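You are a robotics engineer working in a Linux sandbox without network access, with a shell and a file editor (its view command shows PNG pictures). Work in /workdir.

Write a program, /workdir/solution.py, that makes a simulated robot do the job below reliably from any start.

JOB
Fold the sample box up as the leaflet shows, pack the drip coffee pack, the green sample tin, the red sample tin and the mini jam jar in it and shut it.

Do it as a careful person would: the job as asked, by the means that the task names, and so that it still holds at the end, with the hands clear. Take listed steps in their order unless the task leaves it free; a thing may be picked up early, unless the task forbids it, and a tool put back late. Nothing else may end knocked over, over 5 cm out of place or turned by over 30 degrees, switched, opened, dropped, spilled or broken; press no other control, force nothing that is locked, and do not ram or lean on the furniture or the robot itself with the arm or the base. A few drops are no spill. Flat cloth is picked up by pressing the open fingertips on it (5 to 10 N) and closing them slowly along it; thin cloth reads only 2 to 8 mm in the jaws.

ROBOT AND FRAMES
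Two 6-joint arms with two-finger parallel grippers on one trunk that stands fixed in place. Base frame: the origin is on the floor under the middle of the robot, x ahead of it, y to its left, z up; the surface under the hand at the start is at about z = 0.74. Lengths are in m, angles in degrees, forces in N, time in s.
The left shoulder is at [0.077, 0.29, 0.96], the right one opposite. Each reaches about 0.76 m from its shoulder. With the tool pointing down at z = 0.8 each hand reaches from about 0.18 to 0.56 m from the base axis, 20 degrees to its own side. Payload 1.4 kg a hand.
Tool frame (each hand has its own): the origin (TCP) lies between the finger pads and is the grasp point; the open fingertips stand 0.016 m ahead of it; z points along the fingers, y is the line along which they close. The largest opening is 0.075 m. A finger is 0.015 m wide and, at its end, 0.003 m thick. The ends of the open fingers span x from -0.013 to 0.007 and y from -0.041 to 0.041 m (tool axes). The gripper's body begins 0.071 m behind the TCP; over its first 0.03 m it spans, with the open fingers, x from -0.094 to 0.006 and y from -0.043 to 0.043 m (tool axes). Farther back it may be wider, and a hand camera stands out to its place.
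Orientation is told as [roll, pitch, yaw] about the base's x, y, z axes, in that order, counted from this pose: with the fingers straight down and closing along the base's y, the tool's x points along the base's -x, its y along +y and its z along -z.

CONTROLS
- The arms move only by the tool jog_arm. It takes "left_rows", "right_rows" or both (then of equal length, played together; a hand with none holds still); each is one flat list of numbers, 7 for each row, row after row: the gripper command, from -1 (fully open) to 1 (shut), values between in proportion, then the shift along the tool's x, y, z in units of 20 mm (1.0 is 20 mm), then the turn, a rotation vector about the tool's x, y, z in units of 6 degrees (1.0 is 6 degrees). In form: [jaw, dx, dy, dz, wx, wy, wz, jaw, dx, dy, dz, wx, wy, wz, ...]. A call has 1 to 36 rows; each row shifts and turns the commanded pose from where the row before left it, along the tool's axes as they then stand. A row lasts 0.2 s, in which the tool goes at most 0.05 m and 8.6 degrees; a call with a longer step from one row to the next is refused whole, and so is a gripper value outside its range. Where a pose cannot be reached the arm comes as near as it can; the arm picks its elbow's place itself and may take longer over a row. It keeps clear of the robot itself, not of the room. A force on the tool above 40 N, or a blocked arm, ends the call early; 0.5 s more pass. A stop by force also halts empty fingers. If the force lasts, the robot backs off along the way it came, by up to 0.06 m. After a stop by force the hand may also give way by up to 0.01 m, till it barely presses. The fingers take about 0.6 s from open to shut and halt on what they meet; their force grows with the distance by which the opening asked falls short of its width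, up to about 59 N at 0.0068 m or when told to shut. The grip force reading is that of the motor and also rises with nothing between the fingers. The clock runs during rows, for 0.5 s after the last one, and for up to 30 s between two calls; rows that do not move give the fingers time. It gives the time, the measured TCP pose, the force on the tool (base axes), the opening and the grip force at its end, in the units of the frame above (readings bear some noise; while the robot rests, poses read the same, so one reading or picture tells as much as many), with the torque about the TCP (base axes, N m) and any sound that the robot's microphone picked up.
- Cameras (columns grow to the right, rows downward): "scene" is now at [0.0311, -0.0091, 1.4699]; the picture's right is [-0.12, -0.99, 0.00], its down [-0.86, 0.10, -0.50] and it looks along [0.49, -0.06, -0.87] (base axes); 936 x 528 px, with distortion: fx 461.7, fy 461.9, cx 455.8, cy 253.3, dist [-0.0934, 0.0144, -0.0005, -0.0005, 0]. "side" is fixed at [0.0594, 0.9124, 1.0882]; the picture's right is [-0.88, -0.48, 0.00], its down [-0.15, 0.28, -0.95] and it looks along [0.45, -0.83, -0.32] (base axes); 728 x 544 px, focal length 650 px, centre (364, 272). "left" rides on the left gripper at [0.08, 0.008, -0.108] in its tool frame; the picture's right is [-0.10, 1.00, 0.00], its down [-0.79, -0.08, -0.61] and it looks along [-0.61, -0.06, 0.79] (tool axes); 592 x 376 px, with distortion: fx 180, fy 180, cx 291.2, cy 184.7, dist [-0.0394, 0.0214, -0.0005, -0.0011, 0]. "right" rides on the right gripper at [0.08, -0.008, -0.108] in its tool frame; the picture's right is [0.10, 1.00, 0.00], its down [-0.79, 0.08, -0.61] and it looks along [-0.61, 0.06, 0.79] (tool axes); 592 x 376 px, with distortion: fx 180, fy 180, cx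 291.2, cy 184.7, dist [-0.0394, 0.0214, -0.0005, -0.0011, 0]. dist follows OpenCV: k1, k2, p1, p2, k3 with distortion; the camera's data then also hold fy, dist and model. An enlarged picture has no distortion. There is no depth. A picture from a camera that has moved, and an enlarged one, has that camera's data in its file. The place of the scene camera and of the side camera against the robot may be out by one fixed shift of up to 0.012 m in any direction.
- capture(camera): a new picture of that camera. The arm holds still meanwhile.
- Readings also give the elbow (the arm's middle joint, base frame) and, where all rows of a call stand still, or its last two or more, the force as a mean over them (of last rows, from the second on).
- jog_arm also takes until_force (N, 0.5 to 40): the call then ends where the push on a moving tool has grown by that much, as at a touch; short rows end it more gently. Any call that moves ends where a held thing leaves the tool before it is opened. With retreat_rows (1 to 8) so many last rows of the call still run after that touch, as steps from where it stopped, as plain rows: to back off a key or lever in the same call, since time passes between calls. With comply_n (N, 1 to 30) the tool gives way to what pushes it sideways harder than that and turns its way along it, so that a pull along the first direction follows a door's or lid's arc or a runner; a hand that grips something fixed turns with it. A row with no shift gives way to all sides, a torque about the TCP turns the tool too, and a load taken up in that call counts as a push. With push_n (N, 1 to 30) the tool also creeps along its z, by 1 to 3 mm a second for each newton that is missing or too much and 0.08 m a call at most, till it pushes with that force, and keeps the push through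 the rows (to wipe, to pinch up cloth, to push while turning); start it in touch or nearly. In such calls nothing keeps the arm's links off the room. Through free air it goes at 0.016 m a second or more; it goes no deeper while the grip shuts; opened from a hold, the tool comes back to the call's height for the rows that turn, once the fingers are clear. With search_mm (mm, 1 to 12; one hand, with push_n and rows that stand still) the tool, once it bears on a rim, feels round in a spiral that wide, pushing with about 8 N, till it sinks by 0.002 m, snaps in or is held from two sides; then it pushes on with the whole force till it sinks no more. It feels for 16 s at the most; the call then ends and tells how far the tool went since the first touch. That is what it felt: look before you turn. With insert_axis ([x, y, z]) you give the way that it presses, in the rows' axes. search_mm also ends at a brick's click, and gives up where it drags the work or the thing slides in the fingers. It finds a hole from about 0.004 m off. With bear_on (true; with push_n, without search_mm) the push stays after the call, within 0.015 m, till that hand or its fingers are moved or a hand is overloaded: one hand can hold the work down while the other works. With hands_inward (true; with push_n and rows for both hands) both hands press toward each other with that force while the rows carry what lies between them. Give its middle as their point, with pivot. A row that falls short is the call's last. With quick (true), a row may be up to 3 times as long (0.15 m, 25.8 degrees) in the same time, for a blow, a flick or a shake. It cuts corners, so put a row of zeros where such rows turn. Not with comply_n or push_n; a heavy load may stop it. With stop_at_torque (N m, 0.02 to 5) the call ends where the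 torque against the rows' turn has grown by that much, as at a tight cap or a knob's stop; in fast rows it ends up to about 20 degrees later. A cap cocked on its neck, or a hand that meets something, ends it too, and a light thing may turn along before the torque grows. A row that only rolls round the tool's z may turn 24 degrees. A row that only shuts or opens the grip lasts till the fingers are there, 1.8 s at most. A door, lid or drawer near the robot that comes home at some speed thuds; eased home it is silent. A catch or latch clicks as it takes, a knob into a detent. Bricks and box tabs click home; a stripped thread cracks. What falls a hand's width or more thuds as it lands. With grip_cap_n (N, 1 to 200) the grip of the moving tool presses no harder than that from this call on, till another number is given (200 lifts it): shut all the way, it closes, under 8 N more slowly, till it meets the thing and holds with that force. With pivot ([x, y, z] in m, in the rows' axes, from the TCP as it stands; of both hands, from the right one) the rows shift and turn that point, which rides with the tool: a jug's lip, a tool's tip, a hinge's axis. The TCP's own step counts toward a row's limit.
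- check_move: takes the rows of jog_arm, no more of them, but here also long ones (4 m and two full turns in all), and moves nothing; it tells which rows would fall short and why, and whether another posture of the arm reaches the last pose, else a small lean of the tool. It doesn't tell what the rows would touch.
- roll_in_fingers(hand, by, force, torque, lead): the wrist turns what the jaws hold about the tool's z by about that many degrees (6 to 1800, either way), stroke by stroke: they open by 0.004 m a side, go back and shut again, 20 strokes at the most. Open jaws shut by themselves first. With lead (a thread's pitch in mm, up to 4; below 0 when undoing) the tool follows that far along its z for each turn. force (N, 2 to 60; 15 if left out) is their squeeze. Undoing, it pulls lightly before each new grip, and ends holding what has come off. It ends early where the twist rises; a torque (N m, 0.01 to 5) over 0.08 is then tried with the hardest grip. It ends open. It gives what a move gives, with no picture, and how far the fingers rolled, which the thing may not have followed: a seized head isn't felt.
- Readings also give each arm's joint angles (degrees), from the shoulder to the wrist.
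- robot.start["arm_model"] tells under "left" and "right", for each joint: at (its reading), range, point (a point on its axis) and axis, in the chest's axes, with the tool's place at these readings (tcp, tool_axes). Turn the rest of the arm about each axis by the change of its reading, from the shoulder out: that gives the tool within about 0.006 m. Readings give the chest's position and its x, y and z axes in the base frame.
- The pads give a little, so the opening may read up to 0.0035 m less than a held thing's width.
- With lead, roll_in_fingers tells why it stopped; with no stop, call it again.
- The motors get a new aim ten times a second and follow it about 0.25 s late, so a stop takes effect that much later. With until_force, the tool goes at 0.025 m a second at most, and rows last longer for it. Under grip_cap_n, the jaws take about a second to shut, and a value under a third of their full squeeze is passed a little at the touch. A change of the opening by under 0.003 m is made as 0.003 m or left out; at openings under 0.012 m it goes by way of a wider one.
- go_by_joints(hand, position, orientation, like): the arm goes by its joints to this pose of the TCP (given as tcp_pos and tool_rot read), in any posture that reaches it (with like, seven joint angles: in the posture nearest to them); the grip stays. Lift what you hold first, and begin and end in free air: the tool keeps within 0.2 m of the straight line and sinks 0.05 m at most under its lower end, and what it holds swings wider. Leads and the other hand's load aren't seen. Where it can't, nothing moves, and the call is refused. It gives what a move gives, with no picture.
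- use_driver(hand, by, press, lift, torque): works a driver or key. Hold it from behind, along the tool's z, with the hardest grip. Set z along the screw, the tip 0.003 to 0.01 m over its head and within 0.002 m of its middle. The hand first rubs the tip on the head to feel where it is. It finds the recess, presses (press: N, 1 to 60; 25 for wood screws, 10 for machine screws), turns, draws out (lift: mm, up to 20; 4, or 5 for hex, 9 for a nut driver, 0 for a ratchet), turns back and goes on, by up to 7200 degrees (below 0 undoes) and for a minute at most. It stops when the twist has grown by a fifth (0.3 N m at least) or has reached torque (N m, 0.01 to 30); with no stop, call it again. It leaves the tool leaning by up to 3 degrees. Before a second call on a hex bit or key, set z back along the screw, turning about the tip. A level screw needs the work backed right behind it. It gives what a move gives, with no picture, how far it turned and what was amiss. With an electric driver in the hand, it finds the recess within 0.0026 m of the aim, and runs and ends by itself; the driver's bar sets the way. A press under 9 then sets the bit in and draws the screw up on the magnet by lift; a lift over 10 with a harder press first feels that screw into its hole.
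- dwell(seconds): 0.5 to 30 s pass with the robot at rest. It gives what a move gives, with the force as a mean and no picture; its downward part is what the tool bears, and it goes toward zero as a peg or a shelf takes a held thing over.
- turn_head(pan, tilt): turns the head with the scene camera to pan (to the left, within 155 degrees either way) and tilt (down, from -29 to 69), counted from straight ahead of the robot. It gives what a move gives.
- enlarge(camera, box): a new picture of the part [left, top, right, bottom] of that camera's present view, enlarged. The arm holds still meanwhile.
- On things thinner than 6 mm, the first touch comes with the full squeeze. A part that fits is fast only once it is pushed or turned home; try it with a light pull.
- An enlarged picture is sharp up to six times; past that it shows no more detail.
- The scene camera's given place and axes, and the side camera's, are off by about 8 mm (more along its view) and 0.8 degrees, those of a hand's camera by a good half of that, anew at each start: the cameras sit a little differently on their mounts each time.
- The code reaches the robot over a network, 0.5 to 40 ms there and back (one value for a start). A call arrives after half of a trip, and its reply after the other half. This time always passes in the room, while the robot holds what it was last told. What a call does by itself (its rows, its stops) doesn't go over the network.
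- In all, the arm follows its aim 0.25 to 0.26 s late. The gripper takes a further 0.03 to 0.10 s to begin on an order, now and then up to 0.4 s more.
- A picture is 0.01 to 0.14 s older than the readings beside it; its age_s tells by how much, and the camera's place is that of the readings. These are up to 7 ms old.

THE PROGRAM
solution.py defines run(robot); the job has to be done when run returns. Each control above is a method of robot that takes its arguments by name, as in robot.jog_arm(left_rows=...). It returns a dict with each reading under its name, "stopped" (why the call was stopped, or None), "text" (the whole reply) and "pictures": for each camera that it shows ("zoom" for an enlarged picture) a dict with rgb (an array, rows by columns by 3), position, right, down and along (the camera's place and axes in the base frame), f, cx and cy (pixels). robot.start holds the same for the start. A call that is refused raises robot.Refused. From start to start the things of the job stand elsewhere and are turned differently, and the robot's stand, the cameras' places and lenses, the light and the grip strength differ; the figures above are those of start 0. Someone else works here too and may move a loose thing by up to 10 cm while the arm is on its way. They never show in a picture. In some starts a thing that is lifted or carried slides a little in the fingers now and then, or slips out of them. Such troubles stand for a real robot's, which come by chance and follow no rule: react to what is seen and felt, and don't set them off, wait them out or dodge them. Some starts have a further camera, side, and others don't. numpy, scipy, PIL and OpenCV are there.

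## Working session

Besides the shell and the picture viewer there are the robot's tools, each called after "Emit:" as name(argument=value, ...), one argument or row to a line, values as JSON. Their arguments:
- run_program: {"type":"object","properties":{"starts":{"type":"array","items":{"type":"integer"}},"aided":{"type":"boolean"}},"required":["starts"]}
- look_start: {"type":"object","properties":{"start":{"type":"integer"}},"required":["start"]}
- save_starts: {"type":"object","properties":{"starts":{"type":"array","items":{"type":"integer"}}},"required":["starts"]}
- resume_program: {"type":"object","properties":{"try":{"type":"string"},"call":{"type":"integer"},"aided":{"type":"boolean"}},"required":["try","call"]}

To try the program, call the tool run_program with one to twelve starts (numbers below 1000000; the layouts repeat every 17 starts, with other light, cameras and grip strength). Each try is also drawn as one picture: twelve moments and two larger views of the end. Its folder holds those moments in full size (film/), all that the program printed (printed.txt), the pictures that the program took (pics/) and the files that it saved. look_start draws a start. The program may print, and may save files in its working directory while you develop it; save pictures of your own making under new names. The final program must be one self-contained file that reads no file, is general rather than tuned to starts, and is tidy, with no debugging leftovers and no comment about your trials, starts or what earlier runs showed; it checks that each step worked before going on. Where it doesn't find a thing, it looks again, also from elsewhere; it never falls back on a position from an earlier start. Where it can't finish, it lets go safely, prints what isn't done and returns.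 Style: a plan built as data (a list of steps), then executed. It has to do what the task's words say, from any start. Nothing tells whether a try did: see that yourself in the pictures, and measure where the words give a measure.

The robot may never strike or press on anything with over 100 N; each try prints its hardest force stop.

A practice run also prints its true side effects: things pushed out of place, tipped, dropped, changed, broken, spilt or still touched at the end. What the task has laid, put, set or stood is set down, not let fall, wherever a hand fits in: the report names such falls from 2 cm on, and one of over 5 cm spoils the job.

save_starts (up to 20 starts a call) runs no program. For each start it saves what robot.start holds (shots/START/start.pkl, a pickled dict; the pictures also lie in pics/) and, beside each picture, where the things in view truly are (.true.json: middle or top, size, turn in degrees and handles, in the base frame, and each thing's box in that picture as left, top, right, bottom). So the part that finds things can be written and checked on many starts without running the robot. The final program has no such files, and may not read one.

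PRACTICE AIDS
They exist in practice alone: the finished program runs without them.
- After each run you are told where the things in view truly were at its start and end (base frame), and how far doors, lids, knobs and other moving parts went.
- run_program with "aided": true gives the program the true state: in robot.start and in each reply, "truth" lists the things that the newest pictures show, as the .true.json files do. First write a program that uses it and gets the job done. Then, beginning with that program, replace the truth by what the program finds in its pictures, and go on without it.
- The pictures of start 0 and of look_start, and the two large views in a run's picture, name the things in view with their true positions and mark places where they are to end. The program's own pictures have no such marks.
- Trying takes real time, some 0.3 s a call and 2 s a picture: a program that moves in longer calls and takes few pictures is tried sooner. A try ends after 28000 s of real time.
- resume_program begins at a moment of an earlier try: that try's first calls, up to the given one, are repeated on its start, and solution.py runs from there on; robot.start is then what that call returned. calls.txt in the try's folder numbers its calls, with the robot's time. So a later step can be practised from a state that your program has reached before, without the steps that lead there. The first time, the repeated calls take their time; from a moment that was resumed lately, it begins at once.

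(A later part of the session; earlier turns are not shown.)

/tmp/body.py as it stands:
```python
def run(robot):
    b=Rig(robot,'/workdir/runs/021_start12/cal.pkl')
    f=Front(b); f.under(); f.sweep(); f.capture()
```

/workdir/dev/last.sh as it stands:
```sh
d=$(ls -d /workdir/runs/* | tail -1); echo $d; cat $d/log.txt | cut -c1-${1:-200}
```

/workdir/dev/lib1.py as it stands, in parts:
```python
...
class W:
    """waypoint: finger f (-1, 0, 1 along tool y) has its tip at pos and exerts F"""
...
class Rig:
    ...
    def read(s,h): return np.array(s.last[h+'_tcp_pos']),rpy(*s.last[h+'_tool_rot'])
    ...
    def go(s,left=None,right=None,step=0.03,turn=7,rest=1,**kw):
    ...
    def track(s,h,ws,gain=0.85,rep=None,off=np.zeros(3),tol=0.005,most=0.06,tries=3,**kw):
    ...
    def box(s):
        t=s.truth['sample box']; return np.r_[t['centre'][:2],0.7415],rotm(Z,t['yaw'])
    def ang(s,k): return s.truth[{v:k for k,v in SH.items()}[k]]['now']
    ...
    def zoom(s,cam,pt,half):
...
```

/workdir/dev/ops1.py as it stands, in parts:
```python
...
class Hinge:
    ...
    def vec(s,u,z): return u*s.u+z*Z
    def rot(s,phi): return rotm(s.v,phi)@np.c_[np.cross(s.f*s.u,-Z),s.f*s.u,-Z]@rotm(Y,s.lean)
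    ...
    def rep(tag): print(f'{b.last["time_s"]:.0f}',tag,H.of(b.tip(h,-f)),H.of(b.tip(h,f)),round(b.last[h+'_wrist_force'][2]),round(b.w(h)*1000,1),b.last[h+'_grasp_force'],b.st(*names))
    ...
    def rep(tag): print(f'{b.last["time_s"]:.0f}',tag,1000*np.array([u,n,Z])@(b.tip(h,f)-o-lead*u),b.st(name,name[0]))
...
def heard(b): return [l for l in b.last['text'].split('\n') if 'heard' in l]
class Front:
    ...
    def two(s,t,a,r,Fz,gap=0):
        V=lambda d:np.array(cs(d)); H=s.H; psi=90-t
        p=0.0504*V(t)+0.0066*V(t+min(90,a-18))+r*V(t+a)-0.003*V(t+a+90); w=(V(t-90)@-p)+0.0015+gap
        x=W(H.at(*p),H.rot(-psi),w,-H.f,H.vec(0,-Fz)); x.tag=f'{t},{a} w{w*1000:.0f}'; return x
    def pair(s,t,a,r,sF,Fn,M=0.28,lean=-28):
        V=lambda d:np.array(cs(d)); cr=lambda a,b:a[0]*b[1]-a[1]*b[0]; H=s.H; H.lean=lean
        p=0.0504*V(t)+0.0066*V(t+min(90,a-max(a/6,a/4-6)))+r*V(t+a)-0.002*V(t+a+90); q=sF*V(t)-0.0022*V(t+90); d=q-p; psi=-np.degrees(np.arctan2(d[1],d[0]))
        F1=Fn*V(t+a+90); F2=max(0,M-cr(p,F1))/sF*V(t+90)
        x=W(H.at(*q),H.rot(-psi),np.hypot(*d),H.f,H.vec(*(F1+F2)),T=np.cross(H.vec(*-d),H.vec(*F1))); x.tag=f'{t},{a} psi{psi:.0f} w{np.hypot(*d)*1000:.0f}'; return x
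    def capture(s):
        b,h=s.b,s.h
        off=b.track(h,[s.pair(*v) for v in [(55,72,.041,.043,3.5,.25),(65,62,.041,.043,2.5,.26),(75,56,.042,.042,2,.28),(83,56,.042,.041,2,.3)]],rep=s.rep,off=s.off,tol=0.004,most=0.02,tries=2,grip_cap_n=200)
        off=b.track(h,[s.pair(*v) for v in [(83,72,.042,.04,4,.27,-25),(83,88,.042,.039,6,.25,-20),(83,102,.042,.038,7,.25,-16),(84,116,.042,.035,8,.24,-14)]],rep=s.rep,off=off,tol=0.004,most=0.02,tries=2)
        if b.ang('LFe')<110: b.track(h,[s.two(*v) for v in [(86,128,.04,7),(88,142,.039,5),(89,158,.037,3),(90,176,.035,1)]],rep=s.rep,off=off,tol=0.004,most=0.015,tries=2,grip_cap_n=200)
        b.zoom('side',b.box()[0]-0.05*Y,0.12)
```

```bash
cd /workdir; sh dev/last.sh 160 | grep -v "^jump\| near \[" | tail -n +6 | head -50; tail -1 runs/063_start12/calls.txt
```

```text
268 35,65 [41. 73.] [67. 43.] [ 3. -3.] 40 0  t0 L=76 R=74 LFe=65 RFe=63 F=33 T=53 I=13 [ 4. -2.]
269 46,72 [21. 77.] [48. 41.] [ 4. -3.] 45 0  t0 L=72 R=71 LFe=68 RFe=66 F=41 T=62 I=15 [1. 0.]
270 46,72 [18. 78.] [45. 42.] [ 1. -3.] 45 0  t0 L=72 R=70 LFe=68 RFe=67 F=43 T=62 I=15 [-2.  3.]
271 55,72 psi64 w53 [ 1. 81.] [25. 35.] [-1.  1.] 53 0  t0 L=69 R=68 LFe=75 RFe=74 F=57 T=60 I=14 [-3.  5.]
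272 65,62 psi62 w54 [-7. 86.] [18. 39.] [-2.  1.] 53 2  t0 L=69 R=68 LFe=80 RFe=80 F=67 T=52 I=12 [-2.  5.]
273 75,56 psi58 w56 [-18.  89.] [11. 41.] [-2.  1.] 56 1  t0 L=69 R=68 LFe=86 RFe=86 F=78 T=45 I=10 [0. 4.]
274 83,56 psi51 w56 [-31.  86.] [ 4. 42.] [-3.  1.] 56 2  t0 L=69 R=69 LFe=101 RFe=101 F=89 T=41 I=9 [2. 3.]
275 83,72 psi38 w55 [-38.  77.] [ 5. 41.] [-3.  1.] 56 1  t0 L=74 R=74 LFe=106 RFe=106 F=89 T=52 I=13 [5. 1.]
276 83,88 psi26 w53 [-43.  68.] [ 5. 43.] [-2.  5.] 53 2  t0 L=78 R=79 LFe=111 RFe=109 F=91 T=58 I=16 [8. 0.]
277 83,88 psi26 w53 [-43.  66.] [ 4. 41.] [-3.  3.] 53 2  t0 L=79 R=80 LFe=112 RFe=111 F=92 T=58 I=16 [10. -4.]
278 83,102 psi14 w51 [-46.  62.] [ 2. 46.] [-5.  8.] 51 2  t0 L=81 R=82 LFe=115 RFe=113 F=93 T=60 I=20 [12. -6.]
279 83,102 psi14 w51 [-47.  60.] [ 1. 43.] [-5.  6.] 51 2  t0 L=82 R=82 LFe=115 RFe=113 F=93 T=57 I=26 [ 15. -13.]
280 84,116 psi5 w47 [-45.  53.] [ 3. 45.] [-3. 10.] 48 2  t0 L=85 R=85 LFe=112 RFe=110 F=92 T=59 I=35 [ 15. -13.]
280 84,116 psi5 w47 [-46.  52.] [ 2. 45.] [-4. 10.] 48 1  t0 L=86 R=86 LFe=111 RFe=110 F=92 T=57 I=39 [ 12. -16.]
171 280.4 s enlarge
```

```bash
cd /workdir; python - <<'E'
s=open('dev/ops1.py').read()
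s=s.replace("q=sF*V(t)-0.0022*V(t+90)","q=sF*V(t)-0.004*V(t+90)")
old=s[s.index("    def capture(s"):]
new='''    def capture(s):
        b,h=s.b,s.h
        off=b.track(h,[s.pair(*v) for v in [(55,72,.041,.043,3.5,.24),(65,62,.041,.043,2.5,.24),(74,56,.042,.042,2,.24),(80,58,.042,.041,2.3,.24)]],rep=s.rep,off=s.off,tol=0.003,most=0.02,tries=2,grip_cap_n=200)
        off=b.track(h,[s.pair(*v) for v in [(80,74,.042,.04,4.5,.2,-25),(80,90,.042,.039,7,.17,-20),(80,105,.042,.038,9,.17,-16),(82,120,.042,.033,10,.17,-14)]],rep=s.rep,off=off,tol=0.004,most=0.02,tries=2)
        if b.ang('LFe')<115: b.track(h,[s.two(*v) for v in [(85,130,.04,8),(87,143,.039,6),(89,158,.037,4),(90,176,.035,2)]],rep=s.rep,off=off,tol=0.004,most=0.015,tries=2,grip_cap_n=200)
        b.zoom('side',b.box()[0]-0.05*Y,0.12)
'''
s=s.replace(old,new)
open('dev/ops1.py','w').write(s)
E
cat dev/lib1.py dev/ops1.py /tmp/body.py > solution.py
```

```text
(no output)
```

Emit:
resume_program(
  try="059_start12",
  call=150,
  aided=true,
)

```text
start 12: the program ran to its end; ended at 288 s after 29 calls; force stops 0; side effects: sb box is still touched; sb box front is still touched; sb box inner is still touched; picture: runs/064_start12/film.png
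truly, at the start (base frame, m): sample box middle [0.353, 0.104, 0.741], turned 1.0 degrees; drip coffee pack middle [0.291, -0.306, 0.754], turned -16.0 degrees; sample box inside top [0.353, 0.105, 0.743], turned 1.0 degrees; sample tin middle [0.35, -0.15, 0.754], turned 6.0 degrees; sample tin middle [0.428, -0.322, 0.754], turned -27.0 degrees; mini jam jar middle [0.236, -0.138, 0.757], turned -81.0 degrees; sample box left front ear middle [0.244, -0.004, 0.741], turned to -0.0 degrees (shut 90.0, open 0.0); sample box left side middle [0.242, 0.101, 0.741], turned to 0.0 degrees (shut 90.0, open 0.0); sample box front wall middle [0.356, -0.001, 0.741], turned to -0.0 degrees (shut 90.0, open 0.0); sample box wall top middle [0.356, -0.029, 0.741], turned to -0.0 degrees (shut 90.0, open 0.0); sample box inner wall middle [0.357, -0.057, 0.741], turned to -0.0 degrees (shut 90.0, open 0.0); sample box left back ear middle [0.24, 0.205, 0.741], turned to 0.0 degrees (shut 90.0, open 0.0); sample box back wall middle [0.351, 0.208, 0.741], turned to -0.0 degrees (shut 90.0, open 0.0); sample box right front ear middle [0.467, 0.001, 0.741], turned to -0.0 degrees (shut 90.0, open 0.0); sample box right side middle [0.465, 0.106, 0.741], turned to 0.0 degrees (shut 90.0, open 0.0); sample box right back ear middle [0.463, 0.21, 0.741], turned to 0.0 degrees (shut 90.0, open 0.0)
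truly, at the end (base frame, m): sample box middle [0.404, 0.169, 0.743], turned 2.0 degrees; drip coffee pack middle [0.291, -0.306, 0.754], turned -16.0 degrees; sample box inside top [0.404, 0.17, 0.744], turned 2.0 degrees; sample tin middle [0.35, -0.15, 0.754], turned 6.0 degrees; sample tin middle [0.428, -0.322, 0.754], turned -27.0 degrees; mini jam jar middle [0.236, -0.138, 0.757], turned -81.0 degrees; sample box left front ear middle [0.348, 0.092, 0.77], turned to 89.8 degrees (shut 90.0, open 0.0); sample box inner wall middle [0.406, 0.098, 0.773], turned to 116.1 degrees (shut 90.0, open 0.0); sample box front wall middle [0.406, 0.09, 0.769], turned to 90.2 degrees (shut 90.0, open 0.0); sample box wall top middle [0.406, 0.094, 0.796], turned to 60.1 degrees (shut 90.0, open 0.0); sample box back wall middle [0.401, 0.273, 0.741], turned to 0.9 degrees (shut 90.0, open 0.0); sample box right back ear middle [0.464, 0.26, 0.767], turned to 60.3 degrees (shut 90.0, open 0.0); sample box left side middle [0.317, 0.166, 0.768], turned to 87.9 degrees (shut 90.0, open 0.0); sample box left back ear middle [0.34, 0.254, 0.767], turned to 66.4 degrees (shut 90.0, open 0.0); sample box right side middle [0.491, 0.172, 0.768], turned to 87.9 degrees (shut 90.0, open 0.0); sample box right front ear middle [0.464, 0.095, 0.77], turned to 89.8 degrees (shut 90.0, open 0.0)
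truly, parts that move: sample box left front ear turns from 90 (shut) to 0 (open) degrees: -0 at the start, -0 to 105.6 on the way, 89.8 at the end; sample box left side turns from 90 (shut) to 0 (open) degrees: 0 at the start, 0 to 87.9 on the way, 87.9 at the end; sample box front wall turns from 90 (shut) to 0 (open) degrees: -0 at the start, -0 to 90.2 on the way, 90.2 at the end; sample box wall top turns from 90 (shut) to 0 (open) degrees: -0 at the start, -0 to 64.7 on the way, 60.1 at the end; sample box inner wall turns from 90 (shut) to 0 (open) degrees: -0 at the start, -0 to 116.1 on the way, 116.1 at the end; sample box left back ear turns from 90 (shut) to 0 (open) degrees: 0 at the start, 0 to 66.5 on the way, 66.4 at the end; sample box back wall turns from 90 (shut) to 0 (open) degrees: -0 at the start, -0 to 0.9 on the way, 0.9 at the end; sample box right front ear turns from 90 (shut) to 0 (open) degrees: -0 at the start, -0 to 102.9 on the way, 89.8 at the end
```

```bash
cd /workdir; sh dev/last.sh 160 | grep -v "^jump\| near \[" | tail -n +9 | head -50; tail -1 runs/064_start12/calls.txt
```

```text
271 65,62 psi61 w55 [-6. 86.] [20. 38.] [-1.  0.] 55 0  t0 L=69 R=69 LFe=80 RFe=80 F=68 T=50 I=12 [-0.  3.]
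272 74,56 psi58 w57 [-16.  90.] [14. 41.] [-1.  2.] 58 0  t0 L=69 R=69 LFe=83 RFe=83 F=74 T=47 I=11 [1. 3.]
273 80,58 psi51 w58 [-27.  88.] [ 9. 42.] [-2.  3.] 58 1  t0 L=69 R=69 LFe=93 RFe=93 F=82 T=46 I=11 [2. 1.]
274 80,58 psi51 w58 [-27.  88.] [ 9. 42.] [-2.  2.] 58 1  t0 L=69 R=69 LFe=93 RFe=93 F=82 T=46 I=11 [ 4. -1.]
275 80,74 psi39 w57 [-36.  78.] [ 8. 40.] [-3.  2.] 58 1  t0 L=74 R=75 LFe=98 RFe=97 F=83 T=55 I=15 [ 6. -3.]
276 80,90 psi26 w55 [-41.  69.] [ 7. 42.] [-4.  4.] 55 2  t0 L=78 R=79 LFe=105 RFe=103 F=87 T=59 I=19 [ 9. -4.]
277 80,90 psi26 w55 [-41.  68.] [ 7. 41.] [-4.  3.] 55 2  t0 L=79 R=80 LFe=106 RFe=103 F=87 T=59 I=20 [12. -8.]
278 80,105 psi14 w52 [-35.  36.] [16. 21.] [  5. -16.] 53 2  t0 L=87 R=87 LFe=89 RFe=89 F=85 T=62 I=65 [ 15. -11.]
279 80,105 psi14 w52 [-21.  29.] [31. 18.] [ 20. -19.] 53 2  t0 L=88 R=88 LFe=89 RFe=89 F=88 T=58 I=97 [11.  3.]
280 82,120 psi6 w48 [-17.  27.] [30. 28.] [22. -5.] 48 2  t0 L=88 R=88 LFe=90 RFe=90 F=89 T=63 I=102 [-6. 19.]
280 82,120 psi6 w48 [-19.  18.] [28. 19.] [ 20. -13.] 48 1  t0 L=88 R=88 LFe=90 RFe=90 F=89 T=65 I=103 [-14.  13.]
282 85,130 w41 [-37.  17.] [ 3. 16.] [ -1. -14.] 41 0  t0 L=88 R=88 LFe=89 RFe=89 F=87 T=56 I=90 [-15.  12.]
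282 85,130 w41 [-35.  13.] [ 5. 11.] [  1. -17.] 41 1  t0 L=88 R=88 LFe=89 RFe=89 F=87 T=56 I=91 [-7. 12.]
284 87,143 w34 [-32.  12.] [ 2. 11.] [ -1. -11.] 34 2  t0 L=88 R=88 LFe=89 RFe=89 F=88 T=54 I=95 [-4. 14.]
284 87,143 w34 [-32.  12.] [ 2. 11.] [ -0. -11.] 34 2  t0 L=88 R=88 LFe=89 RFe=89 F=88 T=54 I=95 [-2. 14.]
   !! stopped in row 1 (right hand): the held thing left the tool; the commanded pose is now the measured 
286 89,158 w25 [-23.  14.] [ 1. 14.] [-0. -4.] 25 2  t0 L=88 R=88 LFe=90 RFe=90 F=89 T=55 I=106 [-1. 14.]
286 89,158 w25 [-17.  15.] [ 7. 15.] [ 5. -2.] 25 2  t0 L=88 R=88 LFe=90 RFe=90 F=89 T=55 I=106 [-1. 13.]
287 90,176 w14 [-7. 17.] [ 5. 17.] [5. 1.] 12 3  t1 L=88 R=88 LFe=90 RFe=90 F=90 T=60 I=116 [-4. 13.]
288 90,176 w14 [-8. 17.] [ 4. 17.] [4. 1.] 12 3  t1 L=88 R=88 LFe=90 RFe=90 F=90 T=60 I=116 [-8. 10.]
179 287.9 s enlarge
```

```bash
cd /workdir; python - <<'E'
s=open('dev/ops1.py').read()
old=s[s.index("        off=b.track(h,[s.pair(*v) for v in [(80,74"):]
new='''        off=b.track(h,[s.pair(*v) for v in [(80,74,.042,.04,4.5,.2,-25),(80,88,.037,.04,7,.17,-20),(81,97,.028,.043,10,.17,-15)]],rep=s.rep,off=off,tol=0.004,most=0.012,tries=1)
        b.track(h,[s.two(*v) for v in [(83,106,.02,14),(85,118,.016,17),(86,132,.015,17),(88,146,.017,14),(89,160,.021,10),(90,174,.03,6)]],rep=s.rep,off=off*0.5,tol=0.004,most=0.008,tries=1,grip_cap_n=200)
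        b.zoom('side',b.box()[0]-0.05*Y,0.12)
'''
s=s.replace(old,new)
open('dev/ops1.py','w').write(s)
E
cat dev/lib1.py dev/ops1.py /tmp/body.py > solution.py
```

```text
(no output)
```

Emit:
resume_program(
  try="059_start12",
  call=150,
  aided=true,
)

```text
start 12: the program ran to its end; ended at 284 s after 24 calls; force stops 0; side effects: sb box is still touched; sb box front is still touched; sb box inner is still touched; picture: runs/065_start12/film.png
truly, at the start (base frame, m): sample box middle [0.353, 0.104, 0.741], turned 1.0 degrees; drip coffee pack middle [0.291, -0.306, 0.754], turned -16.0 degrees; sample box inside top [0.353, 0.105, 0.743], turned 1.0 degrees; sample tin middle [0.35, -0.15, 0.754], turned 6.0 degrees; sample tin middle [0.428, -0.322, 0.754], turned -27.0 degrees; mini jam jar middle [0.236, -0.138, 0.757], turned -81.0 degrees; sample box left front ear middle [0.244, -0.004, 0.741], turned to -0.0 degrees (shut 90.0, open 0.0); sample box left side middle [0.242, 0.101, 0.741], turned to 0.0 degrees (shut 90.0, open 0.0); sample box front wall middle [0.356, -0.001, 0.741], turned to -0.0 degrees (shut 90.0, open 0.0); sample box wall top middle [0.356, -0.029, 0.741], turned to -0.0 degrees (shut 90.0, open 0.0); sample box inner wall middle [0.357, -0.057, 0.741], turned to -0.0 degrees (shut 90.0, open 0.0); sample box left back ear middle [0.24, 0.205, 0.741], turned to 0.0 degrees (shut 90.0, open 0.0); sample box back wall middle [0.351, 0.208, 0.741], turned to -0.0 degrees (shut 90.0, open 0.0); sample box right front ear middle [0.467, 0.001, 0.741], turned to -0.0 degrees (shut 90.0, open 0.0); sample box right side middle [0.465, 0.106, 0.741], turned to 0.0 degrees (shut 90.0, open 0.0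); sample box right back ear middle [0.463, 0.21, 0.741], turned to 0.0 degrees (shut 90.0, open 0.0)
truly, at the end (base frame, m): sample box middle [0.4, 0.174, 0.742], turned 1.0 degrees; drip coffee pack middle [0.291, -0.306, 0.754], turned -16.0 degrees; sample box inside top [0.4, 0.175, 0.743], turned 1.0 degrees; sample tin middle [0.35, -0.15, 0.754], turned 6.0 degrees; sample tin middle [0.428, -0.322, 0.754], turned -27.0 degrees; mini jam jar middle [0.236, -0.138, 0.757], turned -81.0 degrees; sample box left front ear middle [0.345, 0.096, 0.767], turned to 89.5 degrees (shut 90.0, open 0.0); sample box inner wall middle [0.402, 0.109, 0.768], turned to 69.3 degrees (shut 90.0, open 0.0); sample box front wall middle [0.402, 0.094, 0.767], turned to 89.0 degrees (shut 90.0, open 0.0); sample box wall top middle [0.402, 0.097, 0.791], turned to 91.9 degrees (shut 90.0, open 0.0); sample box back wall middle [0.398, 0.278, 0.742], turned to 0.0 degrees (shut 90.0, open 0.0); sample box right back ear middle [0.461, 0.264, 0.767], turned to 60.3 degrees (shut 90.0, open 0.0); sample box left side middle [0.314, 0.172, 0.767], turned to 89.4 degrees (shut 90.0, open 0.0); sample box right side middle [0.487, 0.175, 0.767], turned to 89.4 degrees (shut 90.0, open 0.0); sample box left back ear middle [0.337, 0.259, 0.767], turned to 66.5 degrees (shut 90.0, open 0.0); sample box right front ear middle [0.46, 0.099, 0.767], turned to 89.5 degrees (shut 90.0, open 0.0)
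truly, parts that move: sample box left front ear turns from 90 (shut) to 0 (open) degrees: -0 at the start, -0 to 103.8 on the way, 89.5 at the end; sample box left side turns from 90 (shut) to 0 (open) degrees: 0 at the start, 0 to 90.3 on the way, 89.4 at the end; sample box front wall turns from 90 (shut) to 0 (open) degrees: -0 at the start, -0 to 89 on the way, 89 at the end; sample box wall top turns from 90 (shut) to 0 (open) degrees: -0 at the start, -0 to 97.7 on the way, 91.9 at the end; sample box inner wall turns from 90 (shut) to 0 (open) degrees: -0 at the start, -0 to 69.3 on the way, 69.3 at the end; sample box left back ear turns from 90 (shut) to 0 (open) degrees: 0 at the start, 0 to 66.5 on the way, 66.5 at the end; sample box back wall turns from 90 (shut) to 0 (open) degrees: -0 at the start, -0 to 0.1 on the way, 0 at the end; sample box right front ear turns from 90 (shut) to 0 (open) degrees: -0 at the start, -0 to 99.3 on the way, 89.5 at the end
```

```bash
cd /workdir; sh dev/last.sh 160 | grep -v "^jump\| near \[" | tail -n +11 | head -50; tail -1 runs/065_start12/calls.txt
```

```text
273 74,56 psi58 w57 [-17.  91.] [13. 42.] [-3.  2.] 58 0  t0 L=69 R=69 LFe=84 RFe=84 F=76 T=45 I=11 [3. 1.]
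274 80,58 psi51 w58 [-26.  88.] [ 9. 42.] [-2.  3.] 58 0  t0 L=69 R=69 LFe=92 RFe=92 F=82 T=45 I=11 [ 5. -1.]
275 80,58 psi51 w58 [-26.  88.] [ 9. 42.] [-2.  2.] 58 0  t0 L=69 R=69 LFe=92 RFe=92 F=82 T=45 I=11 [ 7. -3.]
276 80,74 psi39 w57 [-36.  78.] [ 8. 39.] [-3.  1.] 58 1  t0 L=75 R=76 LFe=98 RFe=97 F=83 T=55 I=16 [ 8. -5.]
277 80,88 psi28 w50 [-35.  69.] [ 8. 43.] [-3.  4.] 50 2  t0 L=78 R=80 LFe=101 RFe=98 F=85 T=59 I=18 [10. -5.]
278 81,97 psi20 w39 [-32.  60.] [ 5. 45.] [-6.  3.] 40 3  t0 L=82 R=83 LFe=104 RFe=99 F=88 T=61 I=25 [10. -7.]
279 83,106 w28 [-19.  38.] [ 8. 34.] [  1. -12.] 28 2  t0 L=90 R=90 LFe=90 RFe=90 F=88 T=98 I=46 [ 5. -3.]
280 85,118 w24 [-18.  29.] [ 7. 27.] [  1. -18.] 24 2  t0 L=90 R=90 LFe=90 RFe=90 F=89 T=97 I=62 [4. 7.]
281 86,132 w21 [-20.  24.] [ 2. 23.] [ -3. -20.] 22 2  t0 L=90 R=90 LFe=90 RFe=90 F=89 T=96 I=63 [1. 8.]
282 88,146 w20 [-19.  23.] [ 1. 22.] [ -2. -16.] 21 6  t0 L=90 R=90 LFe=90 RFe=90 F=89 T=96 I=64 [1. 8.]
284 89,160 w18 [-19.  22.] [ 1. 22.] [ -3. -10.] 20 26  t0 L=90 R=90 LFe=90 RFe=90 F=89 T=95 I=66 [1. 8.]
284 90,174 w14 [-19.  22.] [ 0. 22.] [-7.  1.] 20 56  t0 L=89 R=89 LFe=90 RFe=90 F=89 T=92 I=69 [2. 7.]
174 284.4 s enlarge
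```

```bash
cd /workdir; cat >> dev/ops1.py <<'E'
    def latch(s):
        b,h,H=s.b,s.h,s.H; H.lean=-15; f=H.f
        def at(z,psi,w,n=1,Fz=0): return W(H.at(0.003,z),H.rot(-psi),w,f,H.vec(0,-Fz),n=n)
        b.go(**{h:[at(0.022,0,0.032,3)]}); s.rep('open')
        b.go(**{h:[at(0.006,0,0.032,3)]}); s.rep('down')
        b.go(**{h:[at(0.006,0,0.02,3),at(0.006,0,0.014,2),at(0.006,0,0.006,3)]},grip_cap_n=20,rest=3); s.rep('shut')
        for psi in (6,12,0,-8):
            if heard(b): break
            b.go(**{h:[at(0.006,psi,0.006,3)]},grip_cap_n=20,rest=3); s.rep(f'roll {psi}')
        b.go(**{h:[at(0.006,0,0.03,3)]}); s.rep('open')
E
cat > /tmp/body.py <<'E'
def run(robot):
    b=Rig(robot,'/workdir/runs/021_start12/cal.pkl')
    f=Front(b); f.latch()
E
cat dev/lib1.py dev/ops1.py /tmp/body.py > solution.py; tail -8 runs/065_start12/calls.txt | paste - - - -
```

```text
167 278.7 s jog_arm	168 279.9 s jog_arm	169 281.1 s jog_arm	170 282.4 s jog_arm
171 283.6 s jog_arm	172 284.4 s jog_arm	173 284.4 s capture	174 284.4 s enlarge
```

Emit:
resume_program(
  try="065_start12",
  call=169,
  aided=true,
)

```text
start 12: the program ran to its end; ended at 295 s after 8 calls; force stops 0; side effects: sb box is still touched; picture: runs/066_start12/film.png
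truly, at the start (base frame, m): sample box middle [0.353, 0.104, 0.741], turned 1.0 degrees; drip coffee pack middle [0.291, -0.306, 0.754], turned -16.0 degrees; sample box inside top [0.353, 0.105, 0.743], turned 1.0 degrees; sample tin middle [0.35, -0.15, 0.754], turned 6.0 degrees; sample tin middle [0.428, -0.322, 0.754], turned -27.0 degrees; mini jam jar middle [0.236, -0.138, 0.757], turned -81.0 degrees; sample box left front ear middle [0.244, -0.004, 0.741], turned to -0.0 degrees (shut 90.0, open 0.0); sample box left side middle [0.242, 0.101, 0.741], turned to 0.0 degrees (shut 90.0, open 0.0); sample box front wall middle [0.356, -0.001, 0.741], turned to -0.0 degrees (shut 90.0, open 0.0); sample box wall top middle [0.356, -0.029, 0.741], turned to -0.0 degrees (shut 90.0, open 0.0); sample box inner wall middle [0.357, -0.057, 0.741], turned to -0.0 degrees (shut 90.0, open 0.0); sample box left back ear middle [0.24, 0.205, 0.741], turned to 0.0 degrees (shut 90.0, open 0.0); sample box back wall middle [0.351, 0.208, 0.741], turned to -0.0 degrees (shut 90.0, open 0.0); sample box right front ear middle [0.467, 0.001, 0.741], turned to -0.0 degrees (shut 90.0, open 0.0); sample box right side middle [0.465, 0.106, 0.741], turned to 0.0 degrees (shut 90.0, open 0.0); sample box right back ear middle [0.463, 0.21, 0.741], turned to 0.0 degrees (shut 90.0, open 0.0)
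truly, at the end (base frame, m): sample box middle [0.4, 0.174, 0.741], turned 1.0 degrees; drip coffee pack middle [0.291, -0.306, 0.754], turned -16.0 degrees; sample box inside top [0.4, 0.175, 0.743], turned 1.0 degrees; sample tin middle [0.35, -0.15, 0.754], turned 6.0 degrees; sample tin middle [0.428, -0.322, 0.754], turned -27.0 degrees; mini jam jar middle [0.236, -0.138, 0.757], turned -81.0 degrees; sample box left front ear middle [0.344, 0.096, 0.767], turned to 89.6 degrees (shut 90.0, open 0.0); sample box front wall middle [0.402, 0.094, 0.767], turned to 89.8 degrees (shut 90.0, open 0.0); sample box inner wall middle [0.402, 0.101, 0.769], turned to 109.1 degrees (shut 90.0, open 0.0); sample box wall top middle [0.402, 0.098, 0.793], turned to 69.5 degrees (shut 90.0, open 0.0); sample box back wall middle [0.398, 0.278, 0.742], turned to 0.0 degrees (shut 90.0, open 0.0); sample box right back ear middle [0.461, 0.265, 0.767], turned to 60.3 degrees (shut 90.0, open 0.0); sample box right side middle [0.488, 0.176, 0.767], turned to 88.3 degrees (shut 90.0, open 0.0); sample box left side middle [0.313, 0.172, 0.767], turned to 88.3 degrees (shut 90.0, open 0.0); sample box left back ear middle [0.337, 0.259, 0.767], turned to 66.5 degrees (shut 90.0, open 0.0); sample box right front ear middle [0.46, 0.099, 0.767], turned to 89.6 degrees (shut 90.0, open 0.0)
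truly, parts that move: sample box left front ear turns from 90 (shut) to 0 (open) degrees: -0 at the start, -0 to 103.8 on the way, 89.6 at the end; sample box left side turns from 90 (shut) to 0 (open) degrees: 0 at the start, 0 to 90.3 on the way, 88.3 at the end; sample box front wall turns from 90 (shut) to 0 (open) degrees: -0 at the start, -0 to 90.5 on the way, 89.8 at the end; sample box wall top turns from 90 (shut) to 0 (open) degrees: -0 at the start, -0 to 97.7 on the way, 69.5 at the end; sample box inner wall turns from 90 (shut) to 0 (open) degrees: -0 at the start, -0 to 110.4 on the way, 109.1 at the end; sample box left back ear turns from 90 (shut) to 0 (open) degrees: 0 at the start, 0 to 66.5 on the way, 66.5 at the end; sample box back wall turns from 90 (shut) to 0 (open) degrees: -0 at the start, -0 to 0.1 on the way, 0 at the end; sample box right front ear turns from 90 (shut) to 0 (open) degrees: -0 at the start, -0 to 99.3 on the way, 89.6 at the end
```

```bash
cd /workdir; sh dev/last.sh 160 | head -50; tail -1 runs/066_start12/calls.txt
```

```text
/workdir/runs/066_start12
resumed /workdir/runs/065_start12/rec.pkl (0.0, 19)
282 open [-30.  26.] [ 2. 25.] [-1.  3.] 32 1  t0 L=90 R=90 LFe=90 RFe=90 F=88 T=94 I=51 [0. 0.]
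284 down [-31.  20.] [ 1. 20.] [-2. 14.] 32 2  t0 L=90 R=90 LFe=90 RFe=90 F=89 T=95 I=53 [0. 0.]
286 shut [-16.  18.] [ 2. 17.] [-1. 11.] 18 17  t0 L=89 R=89 LFe=90 RFe=90 F=89 T=81 I=86 [0. 0.]
288 roll 6 [-11.  18.] [ 2. 16.] [-1. 10.] 13 18  t0 L=88 R=88 LFe=90 RFe=90 F=89 T=72 I=101 [0. 0.]
290 roll 12 [-12.  18.] [ 2. 15.] [-1.  9.] 15 20  t0 L=88 R=88 LFe=90 RFe=90 F=89 T=70 I=102 [0. 0.]
292 roll 0 [-12.  16.] [ 1. 16.] [-2. 10.] 13 16  t0 L=88 R=88 LFe=90 RFe=90 F=89 T=71 I=102 [0. 0.]
294 roll -8 [-9. 16.] [ 2. 17.] [-1. 11.] 11 17  t0 L=88 R=88 LFe=90 RFe=90 F=90 T=70 I=110 [0. 0.]
295 open [-19.   7.] [10.  8.] [7. 2.] 30 0  t0 L=88 R=88 LFe=90 RFe=90 F=90 T=70 I=109 [0. 0.]
177 295.3 s jog_arm
```

```bash
cd /workdir; ls; ls runs | tail -15; wc -l dev/*.py; cat /tmp/body.py
```

```text
dev
log.txt
m.png
m0.png
m1.png
m2.png
pics
runs
shots
solution.py
start0
052_start12
053_start12
054_start12
055_start12
056_start12
057_start12
058_start12
059_start12
060_start12
061_start12
062_start12
063_start12
064_start12
065_start12
066_start12
   35 dev/fitarm.py
   18 dev/fitk.py
   16 dev/geom0.py
  100 dev/lib0.py
  143 dev/lib1.py
   40 dev/mock.py
   12 dev/mont.py
  126 dev/ops1.py
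   68 dev/pnp.py
   15 dev/rect.py
   25 dev/top.py
  598 total
def run(robot):
    b=Rig(robot,'/workdir/runs/021_start12/cal.pkl')
    f=Front(b); f.latch()
```

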